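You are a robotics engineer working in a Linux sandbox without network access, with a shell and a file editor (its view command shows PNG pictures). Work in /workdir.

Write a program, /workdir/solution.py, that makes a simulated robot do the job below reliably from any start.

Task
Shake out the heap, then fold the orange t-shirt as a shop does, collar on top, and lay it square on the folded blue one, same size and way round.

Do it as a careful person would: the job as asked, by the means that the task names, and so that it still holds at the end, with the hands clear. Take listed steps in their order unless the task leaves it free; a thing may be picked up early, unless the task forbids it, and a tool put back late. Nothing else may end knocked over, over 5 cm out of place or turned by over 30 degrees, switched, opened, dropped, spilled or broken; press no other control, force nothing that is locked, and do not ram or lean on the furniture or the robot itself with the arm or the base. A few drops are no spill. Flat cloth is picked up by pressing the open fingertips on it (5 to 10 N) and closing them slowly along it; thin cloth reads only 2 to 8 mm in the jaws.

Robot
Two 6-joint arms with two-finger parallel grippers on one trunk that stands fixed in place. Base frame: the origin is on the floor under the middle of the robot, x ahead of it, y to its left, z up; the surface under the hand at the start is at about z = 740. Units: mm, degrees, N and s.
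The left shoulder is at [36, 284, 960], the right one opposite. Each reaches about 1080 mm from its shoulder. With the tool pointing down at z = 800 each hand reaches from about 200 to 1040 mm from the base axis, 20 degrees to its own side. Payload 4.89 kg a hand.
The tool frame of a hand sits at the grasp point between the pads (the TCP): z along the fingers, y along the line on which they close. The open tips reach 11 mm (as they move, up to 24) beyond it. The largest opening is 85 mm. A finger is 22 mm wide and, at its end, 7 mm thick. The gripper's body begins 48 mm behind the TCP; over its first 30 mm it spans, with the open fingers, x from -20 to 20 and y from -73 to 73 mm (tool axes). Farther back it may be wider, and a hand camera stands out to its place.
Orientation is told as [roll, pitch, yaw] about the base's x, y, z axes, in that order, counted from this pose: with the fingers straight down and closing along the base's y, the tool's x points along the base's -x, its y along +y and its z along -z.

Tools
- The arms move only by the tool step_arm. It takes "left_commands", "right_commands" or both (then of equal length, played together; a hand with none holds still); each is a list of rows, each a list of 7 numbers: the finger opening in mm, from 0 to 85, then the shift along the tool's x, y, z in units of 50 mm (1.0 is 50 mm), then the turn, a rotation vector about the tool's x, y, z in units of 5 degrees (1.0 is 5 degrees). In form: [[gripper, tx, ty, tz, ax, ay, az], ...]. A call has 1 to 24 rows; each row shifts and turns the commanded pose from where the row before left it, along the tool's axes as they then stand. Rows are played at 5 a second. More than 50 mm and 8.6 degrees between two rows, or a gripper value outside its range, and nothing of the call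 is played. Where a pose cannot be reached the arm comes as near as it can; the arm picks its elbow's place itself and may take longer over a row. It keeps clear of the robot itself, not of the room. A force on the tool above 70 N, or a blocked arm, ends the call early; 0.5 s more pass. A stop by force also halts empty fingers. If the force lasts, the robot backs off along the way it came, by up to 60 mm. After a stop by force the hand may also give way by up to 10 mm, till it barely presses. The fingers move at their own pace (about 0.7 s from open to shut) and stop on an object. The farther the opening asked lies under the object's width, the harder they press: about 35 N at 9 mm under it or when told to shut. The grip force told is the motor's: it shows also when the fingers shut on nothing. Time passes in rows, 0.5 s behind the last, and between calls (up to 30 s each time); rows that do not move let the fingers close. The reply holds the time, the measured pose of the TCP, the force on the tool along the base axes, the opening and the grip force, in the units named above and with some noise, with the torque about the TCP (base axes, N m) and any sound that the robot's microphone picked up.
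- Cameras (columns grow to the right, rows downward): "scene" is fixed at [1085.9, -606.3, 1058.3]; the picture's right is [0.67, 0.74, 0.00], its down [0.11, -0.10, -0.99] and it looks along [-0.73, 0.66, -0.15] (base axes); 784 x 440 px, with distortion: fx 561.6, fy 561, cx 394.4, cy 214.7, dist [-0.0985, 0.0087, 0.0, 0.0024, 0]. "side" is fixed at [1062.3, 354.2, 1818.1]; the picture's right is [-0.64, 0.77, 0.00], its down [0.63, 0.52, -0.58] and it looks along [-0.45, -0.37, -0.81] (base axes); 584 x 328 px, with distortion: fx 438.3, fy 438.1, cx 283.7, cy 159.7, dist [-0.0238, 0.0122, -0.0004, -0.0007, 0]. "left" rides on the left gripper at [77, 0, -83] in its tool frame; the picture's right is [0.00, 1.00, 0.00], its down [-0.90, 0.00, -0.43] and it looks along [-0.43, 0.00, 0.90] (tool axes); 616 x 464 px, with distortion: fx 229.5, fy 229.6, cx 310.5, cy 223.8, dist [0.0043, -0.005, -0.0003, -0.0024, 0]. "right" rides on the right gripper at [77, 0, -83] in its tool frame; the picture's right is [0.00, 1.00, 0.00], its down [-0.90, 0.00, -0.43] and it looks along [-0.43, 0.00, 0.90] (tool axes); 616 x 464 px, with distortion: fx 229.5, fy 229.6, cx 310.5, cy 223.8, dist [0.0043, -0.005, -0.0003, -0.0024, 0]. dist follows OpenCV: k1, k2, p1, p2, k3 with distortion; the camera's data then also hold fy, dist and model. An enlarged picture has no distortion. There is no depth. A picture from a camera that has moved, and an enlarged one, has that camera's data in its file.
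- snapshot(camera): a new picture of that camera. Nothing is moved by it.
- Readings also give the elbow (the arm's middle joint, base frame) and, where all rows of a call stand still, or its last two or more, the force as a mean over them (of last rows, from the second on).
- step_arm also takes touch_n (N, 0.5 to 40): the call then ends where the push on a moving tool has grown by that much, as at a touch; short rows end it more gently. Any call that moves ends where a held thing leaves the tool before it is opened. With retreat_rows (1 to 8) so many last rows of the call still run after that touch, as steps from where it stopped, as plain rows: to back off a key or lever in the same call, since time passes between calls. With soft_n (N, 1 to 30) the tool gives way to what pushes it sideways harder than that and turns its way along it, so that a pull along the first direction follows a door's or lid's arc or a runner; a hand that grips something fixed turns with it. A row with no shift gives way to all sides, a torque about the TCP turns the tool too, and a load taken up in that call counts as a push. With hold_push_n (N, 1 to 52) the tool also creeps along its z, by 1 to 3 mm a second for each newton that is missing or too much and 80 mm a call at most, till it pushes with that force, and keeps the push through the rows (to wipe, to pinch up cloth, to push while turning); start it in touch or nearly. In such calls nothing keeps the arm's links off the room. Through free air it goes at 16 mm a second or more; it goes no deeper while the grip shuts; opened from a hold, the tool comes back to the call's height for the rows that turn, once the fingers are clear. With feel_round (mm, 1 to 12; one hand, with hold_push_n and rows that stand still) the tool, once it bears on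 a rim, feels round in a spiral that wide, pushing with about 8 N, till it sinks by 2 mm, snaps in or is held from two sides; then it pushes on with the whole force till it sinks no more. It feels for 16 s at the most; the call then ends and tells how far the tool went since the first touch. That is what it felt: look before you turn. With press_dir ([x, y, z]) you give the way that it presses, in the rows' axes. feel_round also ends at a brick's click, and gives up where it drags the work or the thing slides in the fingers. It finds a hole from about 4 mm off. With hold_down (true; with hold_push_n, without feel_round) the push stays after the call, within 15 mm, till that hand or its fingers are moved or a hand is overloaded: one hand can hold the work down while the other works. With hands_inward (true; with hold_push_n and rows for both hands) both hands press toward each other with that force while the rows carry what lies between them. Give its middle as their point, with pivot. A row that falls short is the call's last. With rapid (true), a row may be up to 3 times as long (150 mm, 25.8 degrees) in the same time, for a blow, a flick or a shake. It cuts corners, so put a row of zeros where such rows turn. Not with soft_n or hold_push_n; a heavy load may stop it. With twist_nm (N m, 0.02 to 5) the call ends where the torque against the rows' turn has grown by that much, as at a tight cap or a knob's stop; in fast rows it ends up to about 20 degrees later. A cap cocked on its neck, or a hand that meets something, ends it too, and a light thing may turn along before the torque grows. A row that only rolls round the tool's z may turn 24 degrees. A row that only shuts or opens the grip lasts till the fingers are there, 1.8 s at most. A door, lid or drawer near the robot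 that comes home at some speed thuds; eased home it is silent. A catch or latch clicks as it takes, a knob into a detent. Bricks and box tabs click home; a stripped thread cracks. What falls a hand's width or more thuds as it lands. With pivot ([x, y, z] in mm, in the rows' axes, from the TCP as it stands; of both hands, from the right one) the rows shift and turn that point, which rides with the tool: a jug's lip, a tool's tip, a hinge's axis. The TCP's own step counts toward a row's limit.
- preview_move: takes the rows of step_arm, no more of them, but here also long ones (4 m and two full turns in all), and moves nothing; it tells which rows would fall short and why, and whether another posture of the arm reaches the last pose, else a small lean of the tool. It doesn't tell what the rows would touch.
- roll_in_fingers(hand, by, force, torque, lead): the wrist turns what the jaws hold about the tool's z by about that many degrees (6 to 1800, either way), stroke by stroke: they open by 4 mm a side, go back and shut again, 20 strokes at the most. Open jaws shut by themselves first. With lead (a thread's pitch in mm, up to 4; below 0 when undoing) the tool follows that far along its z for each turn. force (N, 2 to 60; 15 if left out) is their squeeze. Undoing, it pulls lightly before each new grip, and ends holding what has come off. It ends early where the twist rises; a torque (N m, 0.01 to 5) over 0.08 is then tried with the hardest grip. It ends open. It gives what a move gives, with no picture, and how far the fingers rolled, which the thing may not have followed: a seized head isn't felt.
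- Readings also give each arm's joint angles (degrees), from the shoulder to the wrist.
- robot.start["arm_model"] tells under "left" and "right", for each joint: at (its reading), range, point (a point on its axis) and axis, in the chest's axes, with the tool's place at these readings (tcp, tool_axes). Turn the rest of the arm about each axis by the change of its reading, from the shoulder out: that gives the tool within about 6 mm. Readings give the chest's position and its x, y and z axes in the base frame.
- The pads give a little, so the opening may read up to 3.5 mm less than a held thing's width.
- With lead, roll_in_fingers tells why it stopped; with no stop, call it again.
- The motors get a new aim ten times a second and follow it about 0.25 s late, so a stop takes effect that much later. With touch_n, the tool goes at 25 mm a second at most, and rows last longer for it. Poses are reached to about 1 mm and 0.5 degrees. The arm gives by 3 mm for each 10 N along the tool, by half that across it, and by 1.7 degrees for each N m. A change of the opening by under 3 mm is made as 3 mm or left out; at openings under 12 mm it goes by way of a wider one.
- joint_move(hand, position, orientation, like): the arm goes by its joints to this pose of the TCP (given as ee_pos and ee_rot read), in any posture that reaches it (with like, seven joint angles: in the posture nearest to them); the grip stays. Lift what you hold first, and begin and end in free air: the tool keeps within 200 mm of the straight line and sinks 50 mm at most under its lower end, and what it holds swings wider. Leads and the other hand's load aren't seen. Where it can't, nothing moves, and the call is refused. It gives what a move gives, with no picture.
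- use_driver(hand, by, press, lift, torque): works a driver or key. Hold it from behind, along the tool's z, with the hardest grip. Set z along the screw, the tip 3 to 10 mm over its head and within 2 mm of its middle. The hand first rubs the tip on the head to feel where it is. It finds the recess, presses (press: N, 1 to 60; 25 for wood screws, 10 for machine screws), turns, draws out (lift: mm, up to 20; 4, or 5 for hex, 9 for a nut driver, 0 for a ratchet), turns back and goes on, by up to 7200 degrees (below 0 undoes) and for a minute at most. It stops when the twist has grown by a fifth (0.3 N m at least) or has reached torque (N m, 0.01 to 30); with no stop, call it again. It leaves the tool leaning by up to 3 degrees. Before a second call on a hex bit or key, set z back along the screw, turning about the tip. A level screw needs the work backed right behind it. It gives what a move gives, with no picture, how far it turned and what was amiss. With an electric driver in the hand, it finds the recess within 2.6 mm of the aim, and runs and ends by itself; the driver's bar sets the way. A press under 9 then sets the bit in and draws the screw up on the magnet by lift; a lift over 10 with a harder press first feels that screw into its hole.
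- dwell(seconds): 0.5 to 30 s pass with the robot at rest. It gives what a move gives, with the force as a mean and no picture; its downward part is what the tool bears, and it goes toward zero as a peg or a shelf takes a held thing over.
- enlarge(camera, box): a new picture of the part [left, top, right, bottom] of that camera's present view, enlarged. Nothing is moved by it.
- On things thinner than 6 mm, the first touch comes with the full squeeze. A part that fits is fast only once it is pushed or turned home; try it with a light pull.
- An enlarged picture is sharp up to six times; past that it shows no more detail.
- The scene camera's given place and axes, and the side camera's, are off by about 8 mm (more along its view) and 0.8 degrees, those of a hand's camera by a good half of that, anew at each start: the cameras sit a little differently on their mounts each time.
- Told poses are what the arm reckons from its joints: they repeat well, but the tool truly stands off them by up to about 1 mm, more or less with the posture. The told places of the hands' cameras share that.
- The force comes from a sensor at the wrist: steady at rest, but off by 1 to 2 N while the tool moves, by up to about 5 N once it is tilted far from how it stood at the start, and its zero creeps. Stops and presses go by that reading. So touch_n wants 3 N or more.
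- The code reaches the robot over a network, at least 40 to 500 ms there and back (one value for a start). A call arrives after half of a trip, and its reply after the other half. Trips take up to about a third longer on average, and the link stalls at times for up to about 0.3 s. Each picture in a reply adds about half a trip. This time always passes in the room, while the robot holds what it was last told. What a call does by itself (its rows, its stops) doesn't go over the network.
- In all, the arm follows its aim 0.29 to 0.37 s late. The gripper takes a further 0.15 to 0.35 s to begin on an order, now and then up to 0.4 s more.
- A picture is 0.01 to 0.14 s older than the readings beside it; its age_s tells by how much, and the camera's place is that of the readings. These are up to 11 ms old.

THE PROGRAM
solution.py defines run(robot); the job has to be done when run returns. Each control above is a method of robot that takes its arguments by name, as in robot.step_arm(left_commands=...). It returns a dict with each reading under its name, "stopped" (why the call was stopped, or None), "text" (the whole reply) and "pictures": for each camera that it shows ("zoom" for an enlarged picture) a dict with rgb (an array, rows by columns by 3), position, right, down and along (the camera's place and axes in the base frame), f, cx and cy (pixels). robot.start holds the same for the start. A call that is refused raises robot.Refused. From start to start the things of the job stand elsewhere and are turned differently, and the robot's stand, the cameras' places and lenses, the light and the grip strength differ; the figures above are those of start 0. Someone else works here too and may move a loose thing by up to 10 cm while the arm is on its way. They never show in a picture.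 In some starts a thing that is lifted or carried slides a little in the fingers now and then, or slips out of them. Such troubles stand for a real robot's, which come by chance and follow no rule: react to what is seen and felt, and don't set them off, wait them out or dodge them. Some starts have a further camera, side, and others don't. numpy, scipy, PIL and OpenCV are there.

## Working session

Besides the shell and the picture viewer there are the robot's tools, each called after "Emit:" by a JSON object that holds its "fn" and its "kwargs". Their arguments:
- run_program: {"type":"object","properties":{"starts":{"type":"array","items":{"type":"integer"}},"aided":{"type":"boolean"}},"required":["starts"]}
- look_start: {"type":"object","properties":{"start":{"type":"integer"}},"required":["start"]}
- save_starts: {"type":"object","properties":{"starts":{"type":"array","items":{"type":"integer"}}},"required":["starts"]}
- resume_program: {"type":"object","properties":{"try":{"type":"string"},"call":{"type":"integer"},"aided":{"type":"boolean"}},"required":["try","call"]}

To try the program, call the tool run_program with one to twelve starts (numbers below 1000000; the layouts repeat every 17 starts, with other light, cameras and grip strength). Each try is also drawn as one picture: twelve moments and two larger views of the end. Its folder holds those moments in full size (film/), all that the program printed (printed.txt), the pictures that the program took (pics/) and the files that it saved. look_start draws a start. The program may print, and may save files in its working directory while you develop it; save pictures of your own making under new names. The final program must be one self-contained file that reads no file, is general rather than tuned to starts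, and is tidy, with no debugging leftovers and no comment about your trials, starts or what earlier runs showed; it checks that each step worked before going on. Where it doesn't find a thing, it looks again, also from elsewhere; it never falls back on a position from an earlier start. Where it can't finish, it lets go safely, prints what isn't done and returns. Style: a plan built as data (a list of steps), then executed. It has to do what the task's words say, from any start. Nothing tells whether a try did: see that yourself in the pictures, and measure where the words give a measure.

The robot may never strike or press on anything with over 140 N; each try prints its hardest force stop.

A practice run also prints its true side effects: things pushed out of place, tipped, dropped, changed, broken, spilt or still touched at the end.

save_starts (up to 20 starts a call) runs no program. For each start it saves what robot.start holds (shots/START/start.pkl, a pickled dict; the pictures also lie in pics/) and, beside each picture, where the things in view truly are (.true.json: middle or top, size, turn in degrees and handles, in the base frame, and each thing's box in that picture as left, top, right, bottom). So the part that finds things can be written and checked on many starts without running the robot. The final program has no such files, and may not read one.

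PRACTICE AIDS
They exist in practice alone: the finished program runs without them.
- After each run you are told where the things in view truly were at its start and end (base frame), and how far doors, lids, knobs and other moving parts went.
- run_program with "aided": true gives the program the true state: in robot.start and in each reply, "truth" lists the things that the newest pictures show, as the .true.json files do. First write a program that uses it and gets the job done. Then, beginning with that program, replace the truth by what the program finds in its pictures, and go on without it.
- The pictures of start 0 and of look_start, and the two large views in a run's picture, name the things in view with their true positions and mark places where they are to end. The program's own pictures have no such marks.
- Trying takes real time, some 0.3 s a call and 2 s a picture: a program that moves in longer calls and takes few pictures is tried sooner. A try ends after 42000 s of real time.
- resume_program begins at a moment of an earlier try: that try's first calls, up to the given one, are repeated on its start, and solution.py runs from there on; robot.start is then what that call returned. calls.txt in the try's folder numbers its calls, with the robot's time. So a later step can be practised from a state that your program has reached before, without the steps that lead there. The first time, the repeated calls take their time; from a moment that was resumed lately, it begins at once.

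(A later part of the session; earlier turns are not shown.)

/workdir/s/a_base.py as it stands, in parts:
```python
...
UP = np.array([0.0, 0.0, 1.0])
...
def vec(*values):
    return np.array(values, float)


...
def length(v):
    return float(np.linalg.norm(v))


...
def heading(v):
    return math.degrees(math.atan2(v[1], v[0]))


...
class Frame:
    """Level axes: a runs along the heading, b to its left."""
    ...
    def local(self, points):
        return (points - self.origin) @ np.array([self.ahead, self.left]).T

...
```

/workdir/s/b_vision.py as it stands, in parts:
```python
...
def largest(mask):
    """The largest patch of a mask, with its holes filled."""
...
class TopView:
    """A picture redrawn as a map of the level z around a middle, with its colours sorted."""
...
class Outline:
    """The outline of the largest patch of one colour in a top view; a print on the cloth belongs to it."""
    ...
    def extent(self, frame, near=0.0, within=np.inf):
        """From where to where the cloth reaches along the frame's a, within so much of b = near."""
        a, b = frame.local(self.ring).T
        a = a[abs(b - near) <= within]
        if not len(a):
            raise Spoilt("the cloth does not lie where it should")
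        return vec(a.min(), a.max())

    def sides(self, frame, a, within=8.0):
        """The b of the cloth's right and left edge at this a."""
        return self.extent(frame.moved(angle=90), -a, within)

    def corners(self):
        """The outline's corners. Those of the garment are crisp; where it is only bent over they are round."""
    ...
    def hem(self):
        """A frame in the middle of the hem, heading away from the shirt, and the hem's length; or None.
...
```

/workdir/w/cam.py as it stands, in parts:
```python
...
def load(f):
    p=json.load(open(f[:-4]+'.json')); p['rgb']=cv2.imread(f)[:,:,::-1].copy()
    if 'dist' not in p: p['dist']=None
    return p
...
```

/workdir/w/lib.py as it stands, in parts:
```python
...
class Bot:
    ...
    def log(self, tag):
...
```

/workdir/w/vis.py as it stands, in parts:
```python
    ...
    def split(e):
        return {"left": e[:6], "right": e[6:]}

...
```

```bash
cd /workdir; cat w/t3.py; cat w/t5.py; cat w/dry.py; cat w/looks.py; cat w/heights.py; cat w/map.py
```

```text
import pickle,glob,time
for f in ('lib','vis','map'): exec(open(f'w/{f}.py').read())
def pairposes(pl,pr,toe=0):
    a=heading(pr-pl)
    return {'left':(pl,lean(tool(a),pr-pl,toe)),'right':(pr,lean(tool(a+180),pl-pr,toe))}
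def cost(c,h,verbose=False):
    e=along(h); f=along(h+90); worst=0; tot=0
    def Q(a,b,z): return at(c+a*e+b*f,z)
    jobs=[('s1a',Q(190,205,330),Q(190,-205,330),0,0),('s1b',Q(-110,205,12),Q(-110,-205,12),0,0),('s1c',Q(90,205,450),Q(90,-205,450),0,0),
      ('p2',Q(119,141,0),Q(119,-141,0),1,0),('hi',Q(-270,141,450),Q(-270,-141,450),0,0),('rel',Q(186,141,0),Q(186,-141,0),0.3,0),
      ('hem',Q(195,65,0),Q(195,-65,0),1,15),('hem2',Q(-160,65,20),Q(-160,-65,20),0,15)]
    for s in (1,-1):
        A,B=Q(190,s*145,0),Q(-110,s*185,0)
        jobs.append(('side',*((A,B) if h>0 else (B,A)),1,0))
    for n,pl,pr,w,toe in jobs:
        ps=pairposes(pl,pr,toe)
        st=max(stretch(k,*ps[k]) for k in HANDS); near=min(stretch(k,*ps[k]) for k in HANDS)
        g=gap(*[(ps[k][0],fit(k,*ps[k]) if st>800 else ps[k][1]) for k in HANDS])
        v=max(0,st-(760 if w==1 else 830 if w else 850))**2/100+max(0,70-g)**2/20+max(0,280-near)**2/50
        tot+=v
        if verbose: print('    ',n,round(st),round(near),round(g))
    return tot
OUT=np.array([(212,165),(212,-165),(-90,250),(-90,-250),(-215,60),(-215,-60),(0,200),(0,-200),(-170,150),(-170,-150),(212,0)],float)
ims=[]
for f in sorted(glob.glob('runs/007*/survey.pkl')):
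    d=pickle.load(open(f,'rb'))
    shots=[(h,d['start']['pictures'][h]) for h in HANDS]+[(h,v[h]) for v in d['views'] for h in HANDS]
    plans=[Plan(dict(p,clear=258),(700,-100),800,5.,740.) for h,p in shots]
    seen=sum(p.seen*1 for p in plans); green=sum(p.green()*1 for p in plans)
    table=hull(largest(opened((green>0.5*seen),2)))
    highs=[Plan(dict(p,clear=258),(700,-100),800,5.,790.) for h,p in shots]
    blue=largest(opened((sum(p.navy()*1 for p in highs)>0.5*sum(p.seen*1 for p in highs))&table,3))
    pl=plans[0]; free=np.minimum(depth(table)*5,(depth(~blue)*5-45))
    print(f,pl.xy[blue].mean(0),blue.sum()*25)
    t0=time.time(); res=[]
    C=pl.xy[::4,::4].reshape(-1,2); C=C[(C[:,0]<900)&(pl.value(free,C)>170)]
    for h in range(-90,91,15):
        if abs(h)<30: continue
        R=np.array([along(h),along(h+90)])
        m=pl.value(free,C[:,None]+OUT@R).min(1)
        r=[(cost(c,h)+max(0,35-mm)**2/10,h,c,mm) for c,mm in zip(C,m) if mm>10 and c[0]<760]
        if r: res.append(min(r,key=lambda x:x[0]))
    print('  ',[(h,round(v),c.astype(int).tolist()) for v,h,c,m in res],time.time()-t0)
    v,h,c,m=min(res,key=lambda x:x[0]); 
    if v>5: cost(c,h,True)
import sys,glob,pickle
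exec(open('s/a_base.py').read()); exec(open('s/b_vision.py').read())
def rel(p): return dict(p,position=np.array(p['position'])-740*UP)
ims=[]
for d in sorted(glob.glob('runs/010_*'))+['runs/008_start14']:
    L=[rel(p) for p in pickle.load(open(d+'/looks.pkl','rb'))]; print(d)
    for i in (0,1,2,3,4,5,6):
        v=TopView(L[i],vec(700,-100),800,10,5.); q=v.places[largest(v.orange)]; c=(q.min(0)+q.max(0))/2
        v=TopView(L[i],c,320,3 if i<6 else 65); o=Outline(v,v.orange); h=o.hem()
        if i==0: print('  ',[(c.place.round().tolist(),round(c.angle),round(c.crispness,2)) for c in o.corners()])
        print('  ',i,o.whole,o.area,o.print_area,h and (round(h[0].heading),round(h[1])), [(round(c.angle),round(c.crispness,1)) for c in o.corners()] if 0<i<5 else (lambda b:(round(b[0].heading),round(b[1]),round(b[2]),round(o.area/b[1]/b[2],2)))(o.collar_box()))
# kinematic dry run: usage dry.py START  (fake robot, no physics) to catch exceptions
import sys,pickle,json,glob,numpy as np,os
from scipy.spatial.transform import Rotation as Rot
src=open('/workdir/solution.py').read(); G={}; exec(compile(src,'solution.py','exec'),G)
s=int(sys.argv[1]); st=pickle.load(open(f'/workdir/shots/{s}/start.pkl','rb'))
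T={}
for f in glob.glob(f'/workdir/shots/{s}/pics/*.true.json'):
    for t in json.load(open(f))['things']: T[t['name']]=t
st['truth']=list(T.values())
os.makedirs('/tmp/dry',exist_ok=True); os.chdir('/tmp/dry'); open('log.txt','w')
class R:
    start=st
    class Refused(Exception): pass
    def __init__(s):
        s.r=dict(st); s.t=0; s.n=0
        s.p={h:(np.array(st[h+'_ee_pos']),G['tool'](*st[h+'_ee_rot'][::-1])) for h in('left','right')}
    def step_arm(s,rapid=False,**kw):
        n=max(len(kw.get(h+'_commands',[])) for h in s.p); assert 0<n<=24
        for i in range(n):
            for h in s.p:
                if h+'_commands' in kw:
                    r=np.array(kw[h+'_commands'][i]); p,Q=s.p[h]; k=3 if rapid else 1
                    assert np.linalg.norm(r[1:4])<=k and np.linalg.norm(r[4:])*5<=8.6*k,r
                    s.p[h]=(p+Q@r[1:4]*50,Q@Rot.from_rotvec(r[4:]*5,degrees=True).as_matrix()); s.r[h+'_grip_width']=max(r[0],3.)
            tp={h:(p+24*Q[:,2],Q) for h,(p,Q) in s.p.items()}
            g=G['gap'](tp['left'],tp['right']); stt=max(G['stretch'](h,*tp[h]) for h in tp)
            if g<35 or stt>812 or min(G["stretch"](h,*tp[h]) for h in tp)<165: print('call',s.n+1,'row',i,'gap',round(g),'stretch',round(stt),[tp[h][0].round().tolist() for h in tp])
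        s.t+=n*.2+.7; s.n+=1
        for h,(p,Q) in s.p.items():
            s.r[h+'_ee_pos']=p.tolist(); s.r[h+'_ee_rot']=Rot.from_matrix(Q@np.diag([-1.,1,-1])).as_euler('xyz',degrees=True).tolist()
        s.r.update(time_s=round(s.t,1),stopped=None,text=''); return dict(s.r)
    def snapshot(s,camera): s.n+=1; return {'pictures':{camera:st['pictures'][camera]}}
    def enlarge(s,camera,box): s.n+=1; return {'pictures':{'zoom':st['pictures'][camera]}}
rob=R()
if len(sys.argv)>2: exec(open('/workdir/'+sys.argv[2]).read())
G['run'](rob); print('done',rob.t,rob.n)
import sys,glob,pickle
for f in ('lib','vis','map'): exec(open(f'/workdir/w/{f}.py').read())
# usage: looks.py run size first last span [starts..]: one row per start
run=sys.argv[1]; N=int(sys.argv[2]); a,z=int(sys.argv[3]),int(sys.argv[4]); span=float(sys.argv[5]); only=sys.argv[6:]
rows=[]
for d in sorted(glob.glob(f'/workdir/runs/{run}_*'),key=lambda d:int(d.split('start')[-1])):
    s=d.split('start')[-1]
    if only and s not in only: continue
    ims=[]
    for i,p in list(enumerate(pickle.load(open(d+'/looks.pkl','rb'))))[a:z or None]:
        pl=Plan(p,(700,-100),800,5.,755.); m=largest(opened(pl.orange(),1))
        if not m.any(): m=pl.seen
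        q=pl.xy[m]; c=(q.min(0)+q.max(0))/2
        pl=Plan(p,c,span/2,span/N/1.5,755.)
        im=cv2.resize(np.ascontiguousarray(pl.rgb.transpose(1,0,2)[::-1,::-1]),(N,N),interpolation=cv2.INTER_AREA)
        cv2.putText(im,f'{s}:{i}',(2,14),0,.5,(255,255,0),1); ims.append(im)
    if ims: rows.append(ims)
n=max(map(len,rows)); rows=[r+[np.zeros((N,N,3),'u1')]*(n-len(r)) for r in rows]
img=np.hstack([np.vstack(r) for r in rows]) if n<=len(rows) else np.vstack([np.hstack(r) for r in rows])
cv2.imwrite('/workdir/w/o.jpg',img[:,:,::-1],[1,90])
import sys,glob,pickle
for f in ('lib','vis','map'): exec(open(f'/workdir/w/{f}.py').read())
run=sys.argv[1]; cols=[]
for d in sorted(glob.glob(f'/workdir/runs/{run}_*'),key=lambda d:int(d.split('start')[-1])):
    L=pickle.load(open(d+'/looks.pkl','rb')); col=[]
    for i,z0,half in ((4,740,225),(-1,790,150)):
        p=L[i]; pl=Plan(p,(700,-100),800,5.,z0+15.); q=pl.xy[largest(opened(pl.orange(),1))]; c=(q.min(0)+q.max(0))/2
        pl=Plan(p,c,half,half/150,z0+15.); H,S=relief(pl,p['second'],np.arange(z0-20,z0+60,2.))
        im=cv2.applyColorMap(np.clip((H-z0)*5,0,255).astype('u1'),cv2.COLORMAP_JET)[...,::-1].copy(); m=largest(opened(pl.orange(),1)); im[(S<.45)]//=3; im[~m]=pl.rgb[~m]
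        print(d[-7:],i,np.percentile(H[m&(S>.5)]-z0,[5,25,50,75,95]),(S[m]>.5).mean().round(2))
        for x in ([pl.rgb,im] if i<0 else [im]): col.append(np.ascontiguousarray(x.transpose(1,0,2)[::-1,::-1])[:300,:300])
    cols.append(np.vstack(col))
cv2.imwrite('/workdir/w/o.jpg',np.hstack(cols)[:,:,::-1],[1,90])


class Plan:
    """A picture redrawn as a plan of the level z: cell (row, col) lies at corner + cell * (col, row)."""

    def __init__(self, pic, middle, half, cell, z):
        self.corner, self.cell, self.z, self.pic = P(*middle[:2]) - half, cell, z, pic
        steps = np.arange(0, 2 * half, cell)
        self.xy = self.corner + np.stack(np.meshgrid(steps, steps), -1)
        u, v = pixels(pic, np.dstack([self.xy, np.full(self.xy.shape[:2], z)]))
        rows, cols = pic["rgb"].shape[:2]
        self.seen = (u > 0) & (u < cols - 1) & (v > 0) & (v < pic.get("clear", rows) - 1)
        self.rgb = cv2.remap(pic["rgb"], u.astype("f4"), v.astype("f4"), cv2.INTER_LINEAR)
        tone = np.log(cv2.GaussianBlur(self.rgb.astype("f4"), (0, 0), 0.8) + 8)
        self.red, self.blue = tone[..., 0] - tone[..., 1], tone[..., 2] - tone[..., 1]

    def orange(self):
        return self.seen & (self.red > 0.33) & (self.red + self.blue > -0.14)

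    def navy(self):
        return self.seen & (self.blue > 0.2) & (self.red < -0.1)

    def green(self):
        return self.seen & (self.red + self.blue < -0.18) & (self.red < -0.04)

    def value(self, field, points):
        q = np.rint((points - self.corner) / self.cell).astype(int).clip(0, len(field) - 1)
        return field[q[..., 1], q[..., 0]]


def disc(r):
    return cv2.getStructuringElement(cv2.MORPH_ELLIPSE, (2 * int(r) + 1,) * 2)


def opened(mask, r):
    return cv2.morphologyEx(mask.astype("u1"), cv2.MORPH_OPEN, disc(r)) > 0


def grown(mask, r):
    return cv2.dilate(mask.astype("u1"), disc(r)) > 0


def depth(mask):
    return cv2.distanceTransform(np.pad(mask, 1).astype("u1"), cv2.DIST_L2, 5)[1:-1, 1:-1]


def largest(mask):
    """The largest patch of a mask, its holes filled."""
    outlines = cv2.findContours(mask.astype("u1"), cv2.RETR_EXTERNAL, cv2.CHAIN_APPROX_NONE)[0]
    out = np.zeros(mask.shape, "u1")
    if outlines:
        cv2.drawContours(out, [max(outlines, key=cv2.contourArea)], 0, 1, -1)
    return out > 0


def hull(mask):
    out = np.zeros(mask.shape, "u1")
    if mask.any():
        cv2.fillConvexPoly(out, cv2.convexHull(cv2.findNonZero(mask.astype("u1"))), 1)
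    return out > 0


def links(h, p, R):
    """Points along an arm whose finger tips are at p, and the arm's radius at each."""
    z = R[:, 2]
    w = p - (242 + TIP) * z - BASE[h]
    side = 1 if h == "left" else -1
    a = np.arctan2(w[1], w[0]) + side * np.arcsin(127 / max(np.hypot(w[0], w[1]), 128))
    out, n = P(np.cos(a), np.sin(a), 0), P(-np.sin(a), np.cos(a), 0)
    knuckle = w - 100 * unit(np.cross(z, n))
    end = knuckle + side * 127 * n
    d = np.linalg.norm(end)
    rise = np.arctan2(end[2], end @ out) + np.arccos(np.clip((425 ** 2 + d * d - 392 ** 2) / (850 * d), -1, 1))
    elbow = 425 * (np.cos(rise) * out + np.sin(rise) * UP)
    camera = w + 159 * z + 77 * R[:, 0]
    parts = [(-side * 138 * n, elbow - side * 138 * n, 60), (elbow, end, 48), (end, knuckle, 52), (knuckle, w, 52), (w, w + 190 * z, 48), (camera, camera, 35)]
    t = np.linspace(0, 1, 6)[:, None]
    return BASE[h] + np.vstack([a + t * (b - a) for a, b, _ in parts]), np.repeat([r for _, _, r in parts], 6)


def gap(left, right):
    (p, r), (q, s) = links("left", *left), links("right", *right)
    return float((np.linalg.norm(p[:, None] - q, axis=2) - r[:, None] - s).min())


def relief(plan, other, levels):
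    """Height of each cell of a plan, from its own picture and another one: the level at which they agree best."""
    def grain(pic, z):
        u, v = pixels(pic, np.dstack([plan.xy, np.full(plan.xy.shape[:2], z)]))
        grey = cv2.remap(np.log(pic["rgb"].astype("f4") + 8).sum(2), u.astype("f4"), v.astype("f4"), cv2.INTER_LINEAR)
        return cv2.GaussianBlur(grey, (0, 0), 1 / plan.cell) - cv2.GaussianBlur(grey, (0, 0), 5 / plan.cell)

    def mean(a):
        return cv2.GaussianBlur(a, (0, 0), 6 / plan.cell)

    score = []
    for z in levels:
        a, b = grain(plan.pic, z), grain(other, z)
        score.append(mean(a * b) / np.sqrt(mean(a * a) * mean(b * b) + 1e-12))
    return levels[np.argmax(score, 0)], np.max(score, 0)
```

```bash
cd /workdir; ls runs/010_start3 runs/010_start3/pics runs/010_start3/film; cat runs/010_start3/log.txt; cat runs/010_start3/calls.txt; ls shots; ls shots/0 shots/0/pics; cat shots/0/pics/000_scene.true.json
```

```text
runs/010_start3:
calls.txt
film
film.png
log.txt
looks.pkl
pics
printed.txt
solution.py
survey.pkl

runs/010_start3/film:
00_0s.png
01_13s.png
02_26s.png
03_34s.png
04_48s.png
05_59s.png
06_70s.png
07_89s.png
08_105s.png
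09_112s.png
10_119s.png
11_122s.png

runs/010_start3/pics:
000_left.json
000_left.png
000_right.json
000_right.png
000_scene.json
000_scene.png
000_side.json
000_side.png
002_left.json
002_left.png
003_right.json
003_right.png
005_left.json
005_left.png
007_right.json
007_right.png
009_left.json
009_left.png
010_right.json
010_right.png
013_zoom.json
013_zoom.png
015_zoom.json
015_zoom.png
024_zoom.json
024_zoom.png
026_zoom.json
026_zoom.png
033_zoom.json
033_zoom.png
036_zoom.json
036_zoom.png
042_zoom.json
042_zoom.png
045_zoom.json
045_zoom.png
050_zoom.json
050_zoom.png
052_zoom.json
052_zoom.png
058_zoom.json
058_zoom.png
060_zoom.json
060_zoom.png
066_scene.json
066_scene.png
070_zoom.json
070_zoom.png
072_zoom.json
072_zoom.png
073_scene.json
073_scene.png
074_side.json
074_side.png
[look] wall 48 t 15.6 
    l [374, 670, 1160] [0, 0, 0] F [0, 0, 0] w 85.3 0.0    r [678, -15, 1044] [0, 8, 33] F [1, 0, 0] w 85.3 0.0
    T [[547, -45, 741], [620, -46, 741], [663, -154, 741], [581, 33, 741]] neck [707, -83, 745] open 0.2 top 851.0
[pinch] wall 117 t 20.1 
    l [582, 32, 744] [0, 0, -66] F [-2, -2, 12] w 3.6 42.9    r [665, -153, 743] [0, 0, 114] F [2, 2, 10] w 3.2 43.0
    T [[547, -44, 741], [620, -46, 741], [664, -152, 747], [583, 35, 741]] neck [707, -83, 745] open 0.19 top 849.0
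[shake] wall 301 t 26.0 
    l [487, 47, 1160] [0, 0, -45] F [1, -1, 0] w 3.6 42.9    r [778, -242, 1159] [0, 0, 135] F [-1, 2, 0] w 3.2 42.1
    T [[499, 4, 891], [714, -198, 898], [777, -241, 1163], [484, 50, 1156]] neck [620, -85, 1052] open 0.14 top 1179.0
[lay] wall 381 t 30.7 
    l [311, -101, 799] [0, 0, -45] F [0, 0, 0] w 45.7 0.2    r [629, -419, 799] [0, 0, 135] F [-1, 1, 0] w 45.7 0.0
    T [[528, 41, 742], [737, -186, 742], [595, -408, 751], [329, -104, 757]] neck [532, -178, 746] open 0.64 top 771.0
[look] wall 395 t 36.4 
    l [360, 713, 1159] [0, 0, 0] F [0, 0, 0] w 85.3 0.1    r [612, -127, 1267] [0, 3, 28] F [0, 0, 0] w 85.3 0.0
    T [[528, 41, 742], [737, -186, 742], [595, -408, 751], [329, -104, 757]] neck [532, -178, 746] open 0.64 top 771.0
   frame [632. -72.] 43 ab [[0, 154], [0, -154], [-255, -221], [-245, 182], [-145, -10]]
[pinch] wall 426 t 40.8 
    l [530, 20, 742] [0, 0, -47] F [-2, -1, 10] w 3.2 42.9    r [718, -182, 742] [0, 0, 132] F [-1, 0, 8] w 2.5 42.5
    T [[523, 36, 741], [731, -196, 741], [597, -407, 751], [336, -101, 757]] neck [540, -173, 746] open 0.61 top 771.0
[lay2] wall 594 t 49.2 
    l [637, 103, 799] [0, 0, -45] F [0, 0, 0] w 29.9 0.0    r [833, -94, 800] [0, 0, 135] F [0, 0, 0] w 30.2 0.0
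    T [[632, 122, 744], [849, -104, 743], [672, -366, 755], [369, -55, 743]] neck [445, -274, 744] open 0.93 top 769.0
[look] wall 603 t 53.6 
    l [361, 713, 1159] [0, 0, 0] F [0, 0, 0] w 85.0 0.2    r [613, -128, 1268] [0, 3, 28] F [-1, 0, 1] w 85.3 0.0
    T [[632, 122, 744], [849, -104, 743], [672, -366, 755], [369, -55, 743]] neck [445, -274, 744] open 0.93 top 769.0
   frame [740.   9.] 44 ab [[0, 157], [0, -157], [-309, -223], [-312, 211], [-409, 1]]
   extent a -425.0 6.0 b [(-390, -112, 57), (-330, -207, 210), (-270, -202, 212), (-210, -154, 165), (-150, -154, 165), (-90, -155, 163), (-30, -156, 162)]
   sleeve 240.74173053410834 223.74173053410834 306.5025901254425 142.87450551800757
[pinch] wall 636 t 58.6 
    l [824, -109, 742] [3, 0, -136] F [0, 0, 6] w 2.5 43.0    r [675, -364, 743] [0, 0, 44] F [-2, 2, 13] w 2.5 42.7
    T [[641, 121, 743], [840, -107, 747], [674, -365, 742], [371, -54, 743]] neck [452, -278, 744] open 0.92 top 769.0
[over] wall 714 t 64.0 
    l [739, -21, 813] [10, 0, -136] F [0, 0, -1] w 22.3 0.1    r [478, -160, 816] [-10, 0, 44] F [0, 0, 0] w 22.3 0.1
    T [[640, 121, 743], [772, -20, 760], [504, -175, 749], [371, -54, 743]] neck [450, -278, 743] open 0.73 top 775.0
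[look] wall 727 t 69.5 
    l [360, 713, 1160] [0, 0, 0] F [0, 0, 0] w 85.3 0.2    r [612, -127, 1268] [0, 4, 28] F [0, 0, 0] w 85.3 0.0
    T [[640, 121, 743], [772, -20, 760], [504, -175, 749], [371, -54, 743]] neck [450, -278, 743] open 0.73 top 775.0
   frame [706.  50.] 43 ab [[0, 97], [0, -97], [-302, -27], [-316, 153], [-411, -65]]
   extent a -423.0 15.0 b [(-390, -90, 41), (-330, -95, 206), (-270, -94, 210), (-210, -96, 159), (-150, -97, 159), (-90, -98, 158), (-30, -96, 156)]
   sleeve 230.29530603325472 213.29530603325472 302.66800492000027 143.13941637458282
[pinch] wall 761 t 74.0 
    l [628, 97, 742] [0, 0, -136] F [2, -1, 8] w 3.2 42.7    r [376, -45, 743] [0, 0, 44] F [1, -1, 10] w 2.5 42.4
    T [[646, 115, 744], [771, -15, 759], [503, -173, 749], [369, -52, 741]] neck [449, -276, 744] open 0.73 top 775.0
[over] wall 867 t 80.3 
    l [711, 9, 813] [-10, 0, -136] F [0, 0, 0] w 22.0 0.0    r [557, -236, 823] [10, 0, 44] F [1, 1, 0] w 22.3 0.2
    T [[713, 50, 759], [771, -16, 759], [503, -173, 747], [524, -220, 761]] neck [449, -276, 743] open 0.54 top 778.0
[look] wall 877 t 84.7 
    l [360, 713, 1159] [0, 0, 0] F [0, 0, -1] w 85.3 0.0    r [613, -128, 1269] [0, 4, 28] F [0, 1, 1] w 85.3 0.0
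    T [[713, 50, 759], [771, -16, 759], [503, -173, 747], [524, -220, 761]] neck [449, -276, 743] open 0.54 top 778.0
   frame [742.  17.] 41 ab [[0, 44], [0, -44], [-305, 15], [-320, -34], [-414, -27]]
   extent a -423.0 17.0 b [(-390, -88, 41), (-330, -93, 99), (-270, -92, 97), (-210, -93, 98), (-150, -94, 99), (-90, -95, 100), (-30, -93, 100)]
[pinch] wall 907 t 89.2 
    l [697, 58, 746] [0, -14, -46] F [-1, -2, 10] w 3.2 42.9    r [784, -29, 745] [0, -14, 134] F [-1, -1, 8] w 4.0 42.7
    T [[708, 44, 769], [779, -15, 765], [509, -162, 747], [530, -210, 762]] neck [453, -265, 742] open 0.54 top 775.0
[over] wall 1020 t 95.3 
    l [408, -220, 827] [7, -14, -48] F [0, 0, -1] w 24.1 0.0    r [492, -309, 827] [-7, -14, 135] F [0, 0, -1] w 23.8 0.2
    T [[428, -227, 753], [488, -289, 747], [509, -163, 747], [529, -211, 759]] neck [452, -266, 742] open 0.29 top 774.0
[look] wall 1034 t 100.1 
    l [379, 687, 1159] [0, 0, 0] F [0, 0, 0] w 85.0 0.1    r [574, -178, 1104] [0, 7, 25] F [0, 0, 0] w 85.3 0.0
    T [[428, -227, 753], [488, -289, 747], [509, -163, 747], [529, -211, 759]] neck [452, -266, 742] open 0.29 top 774.0
   frame [ 458. -258.] 44 ab [[0, 43], [0, -43], [103, 33], [84, -16], [-10, -2]]
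   extent a -411.0 -184.0 b [(-390, -80, 89), (-330, -89, 103), (-270, -90, 101), (-210, -89, 99)]
[pinch] wall 1089 t 104.8 
    l [552, -80, 747] [0, 0, -46] F [0, -1, 11] w 7.2 42.8    r [640, -170, 750] [0, -22, 134] F [-1, 1, 13] w 5.0 42.9
    T [[442, -213, 756], [508, -280, 746], [518, -156, 747], [541, -202, 760]] neck [465, -259, 742] open 0.26 top 782.0
[lifted] wall 1159 t 107.5 
    l [443, -183, 1009] [0, 0, -46] F [0, 0, 0] w 6.8 42.4    r [531, -274, 1009] [0, -22, 134] F [1, 0, -1] w 5.0 43.3
    T [[430, -202, 840], [509, -285, 833], [467, -202, 900], [483, -256, 894]] neck [494, -218, 795] open 0.09 top 1029.0
[over] wall 1266 t 112.2 
    l [496, 304, 929] [10, 0, -91] F [0, -1, 0] w 6.8 42.6    r [493, 176, 929] [-11, -22, 93] F [1, 0, 0] w 4.7 42.6
    T [[567, 294, 795], [567, 174, 794], [538, 272, 825], [512, 224, 809]] neck [605, 237, 750] open 0.17 top 948.0
[laid] wall 1343 t 116.2 
    l [354, 306, 889] [10, 0, -91] F [0, 0, -1] w 36.7 0.0    r [352, 179, 889] [-11, -22, 93] F [1, 0, 0] w 36.0 0.0
    T [[527, 298, 802], [533, 173, 796], [481, 273, 810], [481, 224, 798]] neck [575, 240, 791] open 0.31 top 825.0
[look] wall 1351 t 120.7 
    l [531, 215, 1072] [0, 7, -23] F [1, 1, 0] w 85.3 0.1    r [457, -516, 1159] [0, 0, 0] F [0, 1, 0] w 85.3 0.0
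    T [[527, 298, 802], [533, 173, 796], [481, 273, 810], [481, 224, 798]] neck [575, 240, 791] open 0.31 top 825.0
   frame [530. 236.] -177 ab [[0, -63], [0, 63], [47, -40], [49, 9], [-45, -2]]
   extent a -229.0 19.0 b [(-210, -65, 87), (-150, -102, 98), (-90, -99, 94), (-30, -95, 97)]
1 1.7 s step_arm
2 2.0 s snapshot
3 2.4 s snapshot
4 4.7 s step_arm
5 5.0 s snapshot
6 5.4 s snapshot
7 7.4 s step_arm
8 7.7 s snapshot
9 8.2 s snapshot
10 12.9 s step_arm
11 13.2 s enlarge
12 15.6 s step_arm
13 15.9 s enlarge
14 20.1 s step_arm
15 23.1 s step_arm
16 26.0 s step_arm
17 30.7 s step_arm
18 33.7 s step_arm
19 34.0 s enlarge
20 36.4 s step_arm
21 36.6 s enlarge
22 40.8 s step_arm
23 48.0 s step_arm
24 49.2 s step_arm
25 51.8 s step_arm
26 52.1 s enlarge
27 53.6 s step_arm
28 53.9 s enlarge
29 58.6 s step_arm
30 64.0 s step_arm
31 66.8 s step_arm
32 67.1 s enlarge
33 69.5 s step_arm
34 69.8 s enlarge
35 74.0 s step_arm
36 80.3 s step_arm
37 82.9 s step_arm
38 83.2 s enlarge
39 84.7 s step_arm
40 85.0 s enlarge
41 89.2 s step_arm
42 95.3 s step_arm
43 98.2 s step_arm
44 98.6 s enlarge
45 100.1 s step_arm
46 100.3 s enlarge
47 104.8 s step_arm
48 107.5 s step_arm
49 112.2 s step_arm
50 112.5 s snapshot
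51 116.2 s step_arm
52 118.9 s step_arm
53 119.2 s enlarge
54 120.7 s step_arm
55 121.0 s enlarge
56 121.6 s snapshot
57 122.0 s snapshot
0
1
10
11
12
13
14
15
16
2
3
4
5
6
7
8
9
shots/0:
pics
start.pkl

shots/0/pics:
000_left.json
000_left.png
000_left.true.json
000_right.json
000_right.png
000_right.true.json
000_scene.json
000_scene.png
000_scene.true.json
000_side.json
000_side.png
000_side.true.json
{"time_s": 0.0, "things": [{"name": "orange t-shirt", "centre": [742.0, -9.0, 772.0], "corners": [[711.0, 99.0, 744.0], [688.0, -125.0, 748.0], [777.0, -112.0, 742.0], [767.0, 110.0, 743.0]], "top_z": 851.0, "own_corners": [[685.0, 46.0, 741.0], [740.0, -2.0, 741.0], [703.0, -113.0, 741.0], [761.0, 83.0, 741.0]], "lies_open": 0.21, "neck": [782.0, -86.0, 745.0], "box": [469, 303, 642, 430]}, {"name": "folded blue t-shirt", "centre": [786.0, 262.0, 779.0], "size": [189.0, 229.0, 21.0], "yaw": -135.0, "tilt": 0, "foot_top_z": [769.0, 790.0], "box": [606, 294, 773, 351]}, {"name": "folded white t-shirt", "centre": [795.0, 257.0, 758.0], "size": [189.0, 229.0, 21.0], "yaw": -138.0, "tilt": 0, "foot_top_z": [746.0, 770.0], "box": [612, 307, 777, 368]}, {"name": "wicker mat", "centre": [793.0, 262.0, 744.0], "size": [230.0, 280.0, 8.0], "yaw": -137.0, "tilt": 0, "foot_top_z": [740.0, 748.0], "box": [603, 307, 805, 389]}]}
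```

View /workdir/runs/010_start3/film.png

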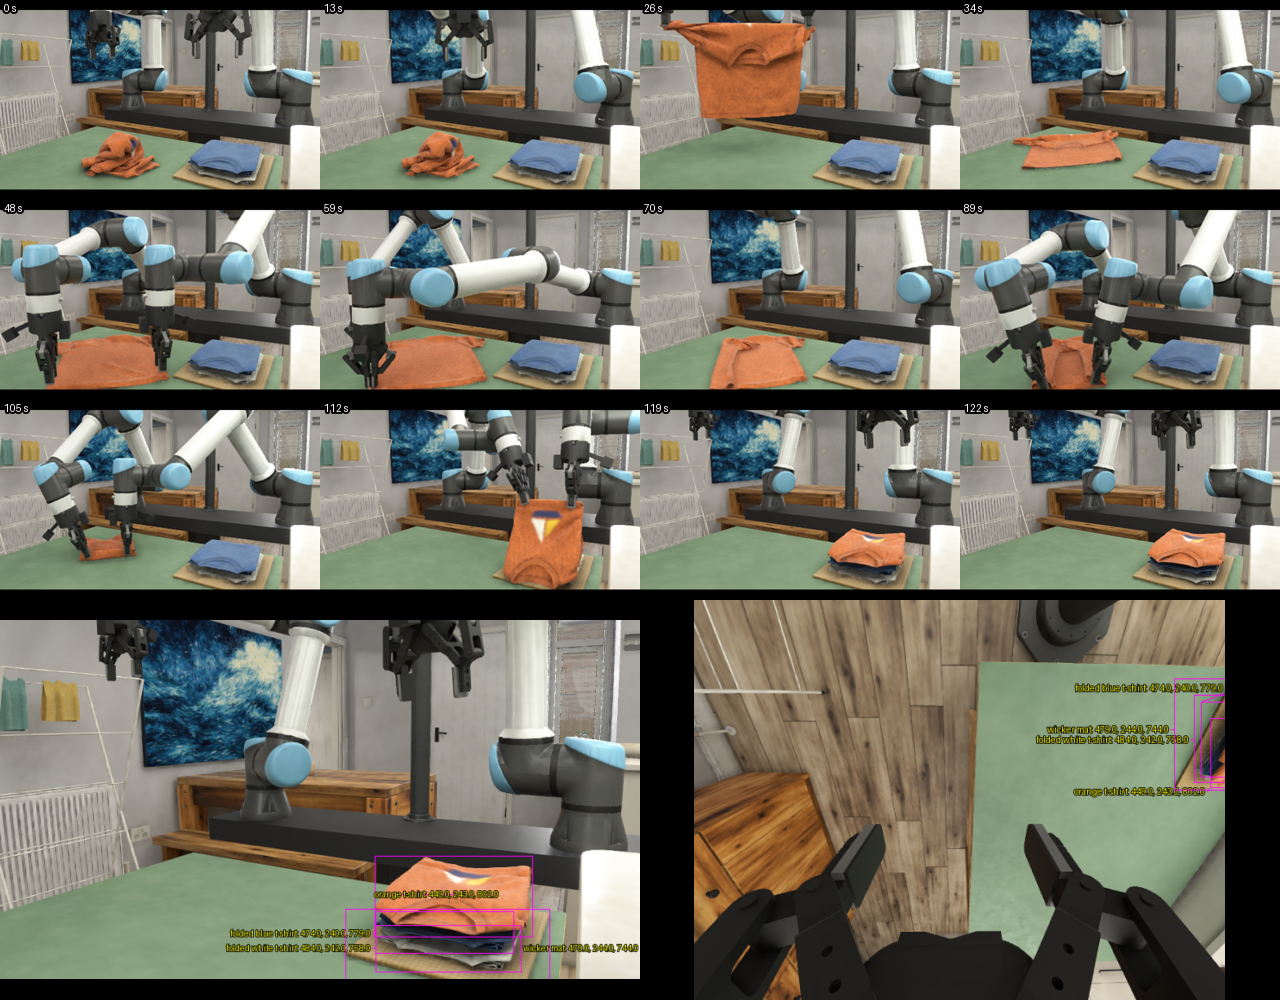

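```bash
cd /workdir; python w/looks.py 010 250 0 7 620
```

```text
(no output)
```

View /workdir/w/o.jpg

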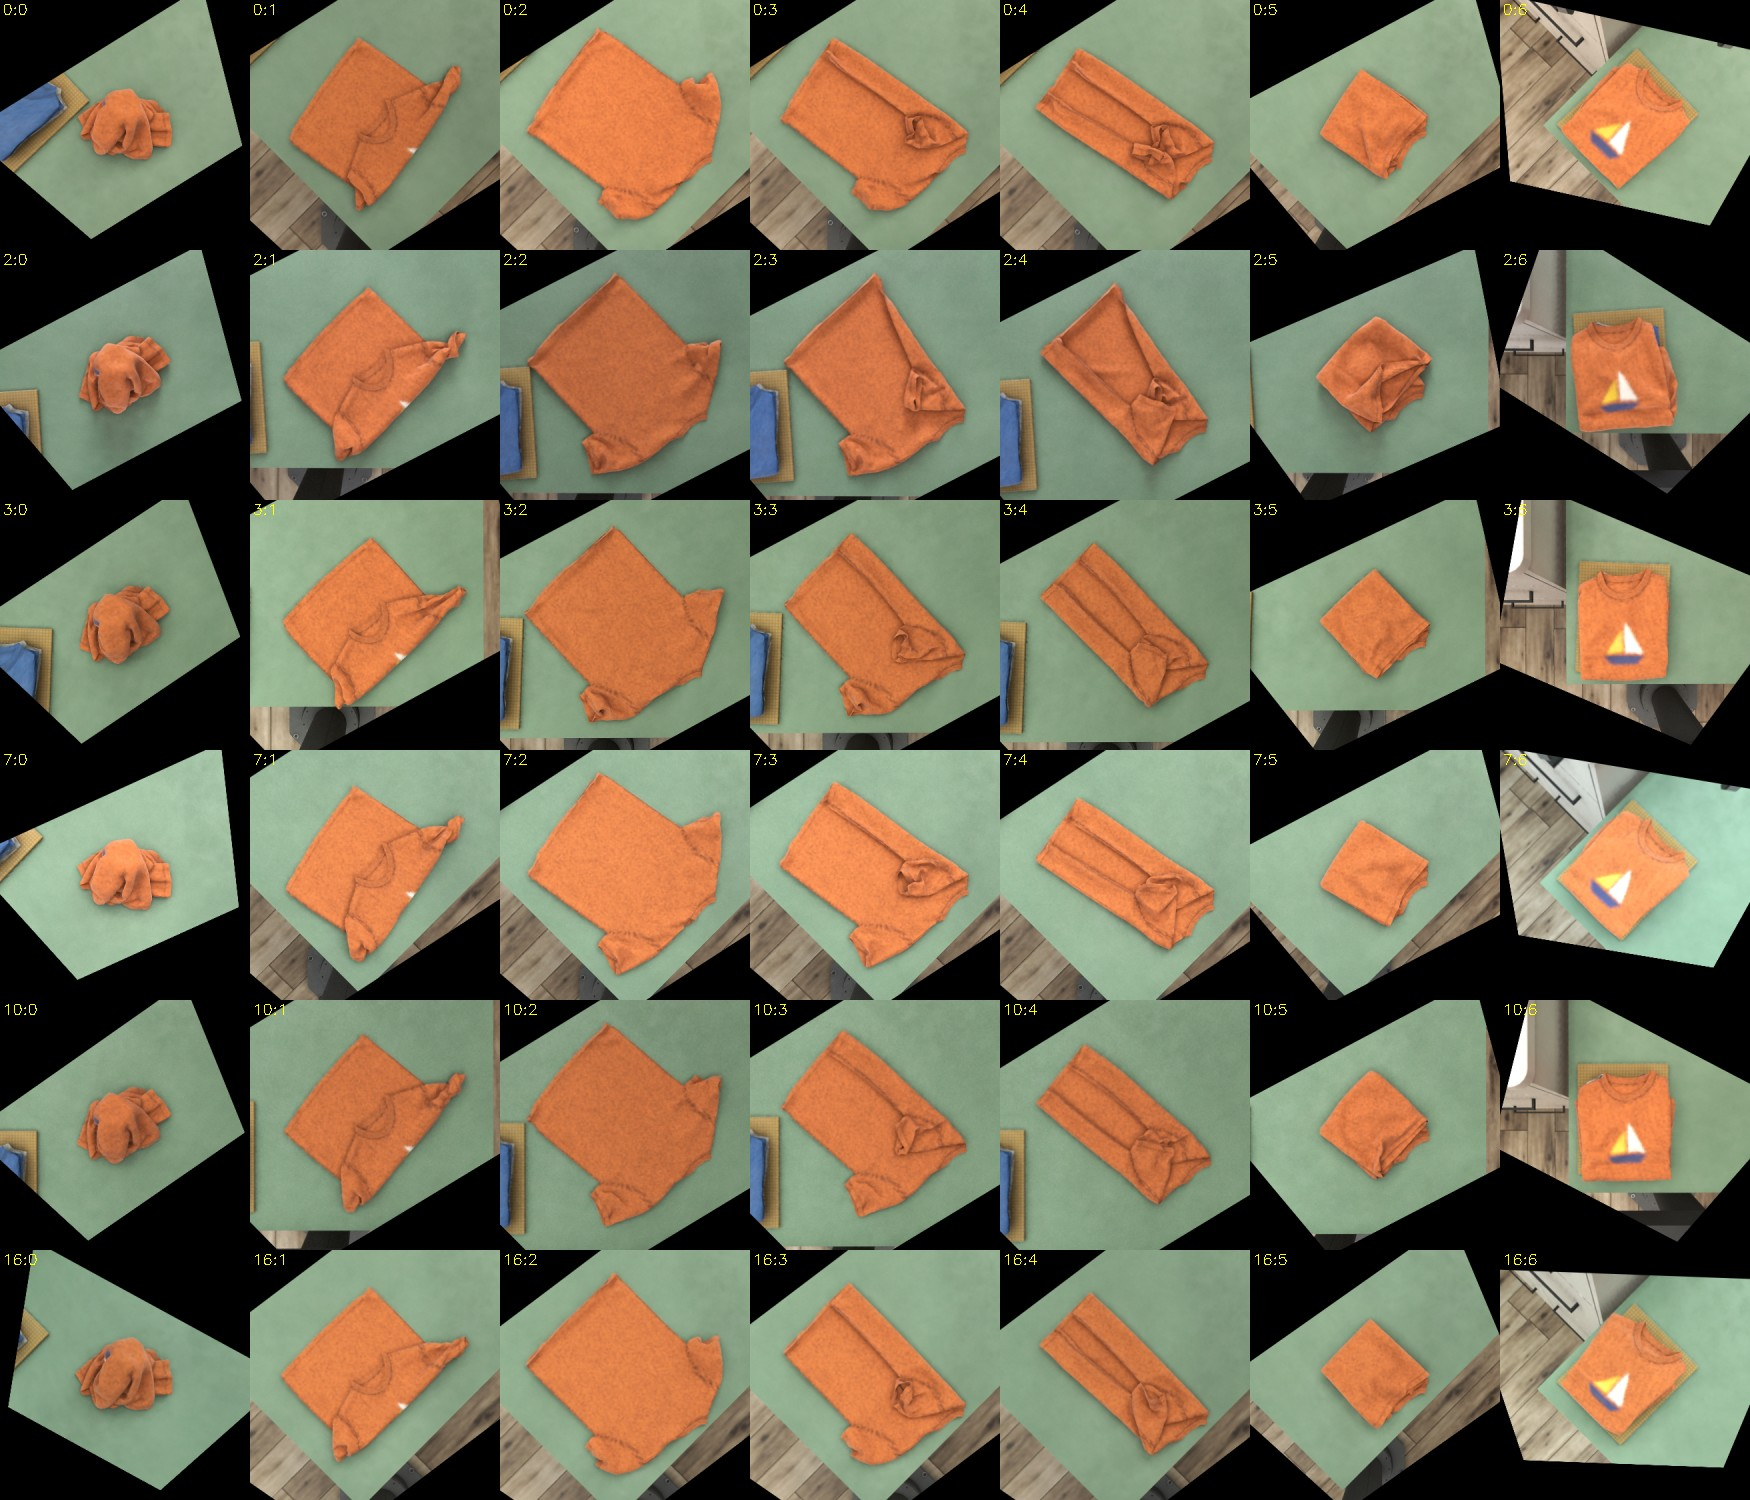

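```bash
cd /workdir; python - <<'E'
import pickle,glob,json,numpy as np
exec(open('s/a_base.py').read()); exec(open('s/b_vision.py').read())
for s in (0,3,9,16):
    st=pickle.load(open(f'shots/{s}/start.pkl','rb')); print(s,st.get('chest position'),st['left_ee_pos'],st['right_ee_pos'],st['left_ee_rot'],st['left_grip_width'],[(k,v['rgb'].shape,round(v['f']),round(v['cy'])) for k,v in st['pictures'].items()])
L=pickle.load(open('runs/010_start3/looks.pkl','rb')); print([(p['rgb'].shape,round(p['f'])) for p in L])
def rel(p): return dict(p,position=np.array(p['position'])-740*UP)
import re
for d in sorted(glob.glob('runs/010_*')):
    L=[rel(p) for p in pickle.load(open(d+'/looks.pkl','rb'))]
    T=[l for l in open(d+'/log.txt').read().split('[look]')[1:]]
    def tr(i):
        m=re.search(r'T (\[\[.*\]\]) neck (\[.*?\]) open (\S+) top (\S+)',T[i]); return np.array(eval(m[1]))[:,:2],np.array(eval(m[2]))[:2],m[3],m[4]
    def O(i,z=3):
        v=TopView(L[i],vec(700,-100),800,10,5.); q=v.places[largest(v.orange)]; c=(q.min(0)+q.max(0))/2
        v=TopView(L[i],c,320,z); return Outline(v,v.orange)
    o=O(0); oc=tr(0)[0]
    print(d, 'final top',tr(6)[3])
    for c in o.corners():
        f=Frame(c.place,heading(c.inward)); 
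        print('    corner',c.place.round(),round(c.angle),round(c.crispness,2),[f.local(q).round().tolist() for q in oc[2:] if length(q-c.place)<60])
    o=O(2); f,span=o.hem(); print('   hem',round(span),'area',o.area,'len',o.extent(f).round(),'neck',f.local(tr(2)[1]).round(),[o.sides(f,a).round().tolist() for a in (-22,-100,-200,-300,-380)])
    for i in (3,4):
        o=O(i); print('     ',i,o.area,o.extent(f).round(),'neck',f.local(tr(i)[1]).round(),[o.sides(f,a).round().tolist() for a in (-22,-100,-200,-300,-360)])
E
```

```text
0 [-0.1, -0.0, 960.0] [522.5, 202.5, 1022.5] [594.9, -377.9, 1040.9] [0.0, -0.1, 0.0] 85.2 [('scene', (440, 784, 3), 562, 215), ('right', (464, 616, 3), 230, 224), ('left', (464, 616, 3), 230, 224), ('side', (328, 584, 3), 438, 160)]
3 [0.1, -0.0, 960.0] [624.0, 242.7, 1070.0] [522.0, -203.6, 1083.5] [0.0, 0.1, 0.0] 85.3 [('scene', (440, 784, 3), 562, 215), ('right', (464, 616, 3), 230, 224), ('left', (464, 616, 3), 230, 224), ('side', (328, 584, 3), 438, 160)]
9 [-0.1, 0.1, 960.2] [664.0, 287.1, 1031.6] [518.1, -213.9, 1103.3] [0.0, 0.0, 0.0] 85.3 [('scene', (440, 784, 3), 562, 215), ('right', (464, 616, 3), 230, 224), ('left', (464, 616, 3), 230, 224), ('side', (328, 584, 3), 438, 160)]
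16 [0.0, 0.1, 960.2] [617.8, 327.6, 1060.1] [542.3, -141.0, 1020.1] [0.0, 0.1, -0.1] 85.1 [('scene', (440, 784, 3), 562, 215), ('right', (464, 616, 3), 230, 224), ('left', (464, 616, 3), 230, 224), ('side', (328, 584, 3), 438, 160)]
[((462, 616, 3), 421), ((462, 616, 3), 426), ((462, 616, 3), 428), ((462, 616, 3), 426), ((462, 616, 3), 428), ((462, 616, 3), 430), ((462, 616, 3), 406)]
runs/010_start0 final top 822.0
    corner [833. -22.] 130 0.0 []
    corner [764. 111.] 106 0.62 [[28.0, 4.0]]
    corner [712. 102.] 104 0.09 [[42.0, 31.0]]
    corner [670.  61.] 121 0.0 []
    corner [658. -67.] 116 0.0 []
    corner [ 688. -122.] 98 0.72 [[17.0, -2.0]]
   hem 314 area 138701.0 len [-424.   10.] neck [-410.    7.] [[-162.0, 158.0], [-161.0, 160.0], [-157.0, 164.0], [-227.0, 209.0], [-160.0, 156.0]]
      3 110182.0 [-422.   19.] neck [-407.    3.] [[-100.0, 147.0], [-102.0, 153.0], [-101.0, 158.0], [-98.0, 207.0], [-97.0, 175.0]]
      4 81304.0 [-420.   24.] neck [-406.    5.] [[-96.0, 96.0], [-99.0, 98.0], [-98.0, 95.0], [-96.0, 94.0], [-94.0, 93.0]]
runs/010_start10 final top 821.0
    corner [608.  -2.] 133 0.0 []
    corner [506.  34.] 105 0.52 [[28.0, 2.0]]
    corner [468.  -2.] 99 0.29 [[41.0, 31.0]]
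    corner [456. -62.] 126 0.0 []
    corner [ 521. -174.] 121 0.08 []
    corner [ 579. -203.] 100 0.74 [[18.0, 1.0]]
   hem 312 area 141170.0 len [-420.   14.] neck [-408.   -8.] [[-162.0, 158.0], [-160.0, 163.0], [-159.0, 164.0], [-235.0, 234.0], [-139.0, 160.0]]
      3 111210.0 [-421.   18.] neck [-406.  -12.] [[-106.0, 147.0], [-108.0, 152.0], [-102.0, 155.0], [-97.0, 232.0], [-92.0, 178.0]]
      4 82116.0 [-419.   21.] neck [-405.   -9.] [[-99.0, 98.0], [-101.0, 101.0], [-98.0, 100.0], [-94.0, 101.0], [-88.0, 104.0]]
runs/010_start16 final top 826.0
    corner [833. -92.] 113 0.75 []
    corner [801. 142.] 106 0.6 [[27.0, 4.0]]
    corner [748. 126.] 107 0.17 [[42.0, 33.0]]
    corner [712.  82.] 128 0.0 []
    corner [712. -45.] 122 0.15 []
    corner [ 750. -100.] 101 0.7 [[18.0, 1.0]]
   hem 316 area 141605.0 len [-430.    7.] neck [-416.    3.] [[-161.0, 163.0], [-159.0, 164.0], [-157.0, 166.0], [-227.0, 220.0], [-165.0, 177.0]]
      3 106573.0 [-427.   15.] neck [-413.    1.] [[-90.0, 154.0], [-89.0, 157.0], [-85.0, 161.0], [-81.0, 218.0], [-78.0, 194.0]]
      4 75814.0 [-424.   18.] neck [-409.    5.] [[-82.0, 101.0], [-83.0, 102.0], [-81.0, 99.0], [-77.0, 97.0], [-75.0, 109.0]]
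runs/010_start2 final top 823.0
    corner [ 655. -247.] 101 0.74 [[20.0, 1.0]]
    corner [ 715. -194.] 134 0.47 []
    corner [672. -47.] 133 0.0 []
    corner [565. -15.] 106 0.49 [[26.0, 3.0]]
    corner [529. -53.] 102 0.38 [[40.0, 32.0]]
    corner [ 522. -117.] 128 0.0 []
    corner [ 591. -220.] 125 0.09 []
   hem 315 area 138976.0 len [-421.   11.] neck [-407.   -4.] [[-161.0, 161.0], [-160.0, 162.0], [-157.0, 166.0], [-221.0, 243.0], [-135.0, 161.0]]
      3 121408.0 [-420.   13.] neck [-406.   -6.] [[-168.0, 154.0], [-142.0, 158.0], [-120.0, 163.0], [-104.0, 242.0], [-92.0, 188.0]]
      4 89730.0 [-420.   20.] neck [-405.   -2.] [[-162.0, 97.0], [-137.0, 98.0], [-116.0, 99.0], [-102.0, 99.0], [-90.0, 104.0]]
runs/010_start3 final top 825.0
    corner [ 663. -172.] 101 0.79 [[18.0, 2.0]]
    corner [702. -12.] 134 0.07 []
    corner [673.  28.] 132 0.0 []
    corner [566.  56.] 105 0.57 [[27.0, 3.0]]
    corner [532.  17.] 98 0.3 [[41.0, 31.0]]
    corner [526. -44.] 126 0.0 []
    corner [ 601. -149.] 122 0.0 []
   hem 308 area 138427.0 len [-425.    9.] neck [-408.    0.] [[-160.0, 160.0], [-158.0, 162.0], [-157.0, 164.0], [-243.0, 231.0], [-143.0, 155.0]]
      3 109899.0 [-422.   17.] neck [-407.   -6.] [[-100.0, 154.0], [-101.0, 157.0], [-99.0, 159.0], [-96.0, 230.0], [-96.0, 179.0]]
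      4 80405.0 [-422.   19.] neck [-406.   -4.] [[-97.0, 98.0], [-98.0, 98.0], [-96.0, 97.0], [-94.0, 98.0], [-94.0, 98.0]]
runs/010_start7 final top 822.0
    corner [ 861. -109.] 131 0.06 []
    corner [793.  22.] 104 0.64 [[26.0, 2.0]]
    corner [745.  16.] 106 0.32 [[37.0, 31.0]]
    corner [700. -24.] 120 0.0 []
    corner [ 684. -156.] 115 0.08 []
    corner [ 715. -212.] 96 0.83 [[18.0, 1.0]]
   hem 312 area 142551.0 len [-425.   13.] neck [-410.   -3.] [[-162.0, 158.0], [-160.0, 162.0], [-158.0, 165.0], [-242.0, 236.0], [-157.0, 156.0]]
      3 114642.0 [-424.   17.] neck [-409.  -12.] [[-111.0, 146.0], [-111.0, 151.0], [-106.0, 155.0], [-104.0, 232.0], [-106.0, 177.0]]
      4 81777.0 [-422.   21.] neck [-408.   -8.] [[-103.0, 91.0], [-103.0, 92.0], [-101.0, 91.0], [-101.0, 90.0], [-102.0, 94.0]]
```

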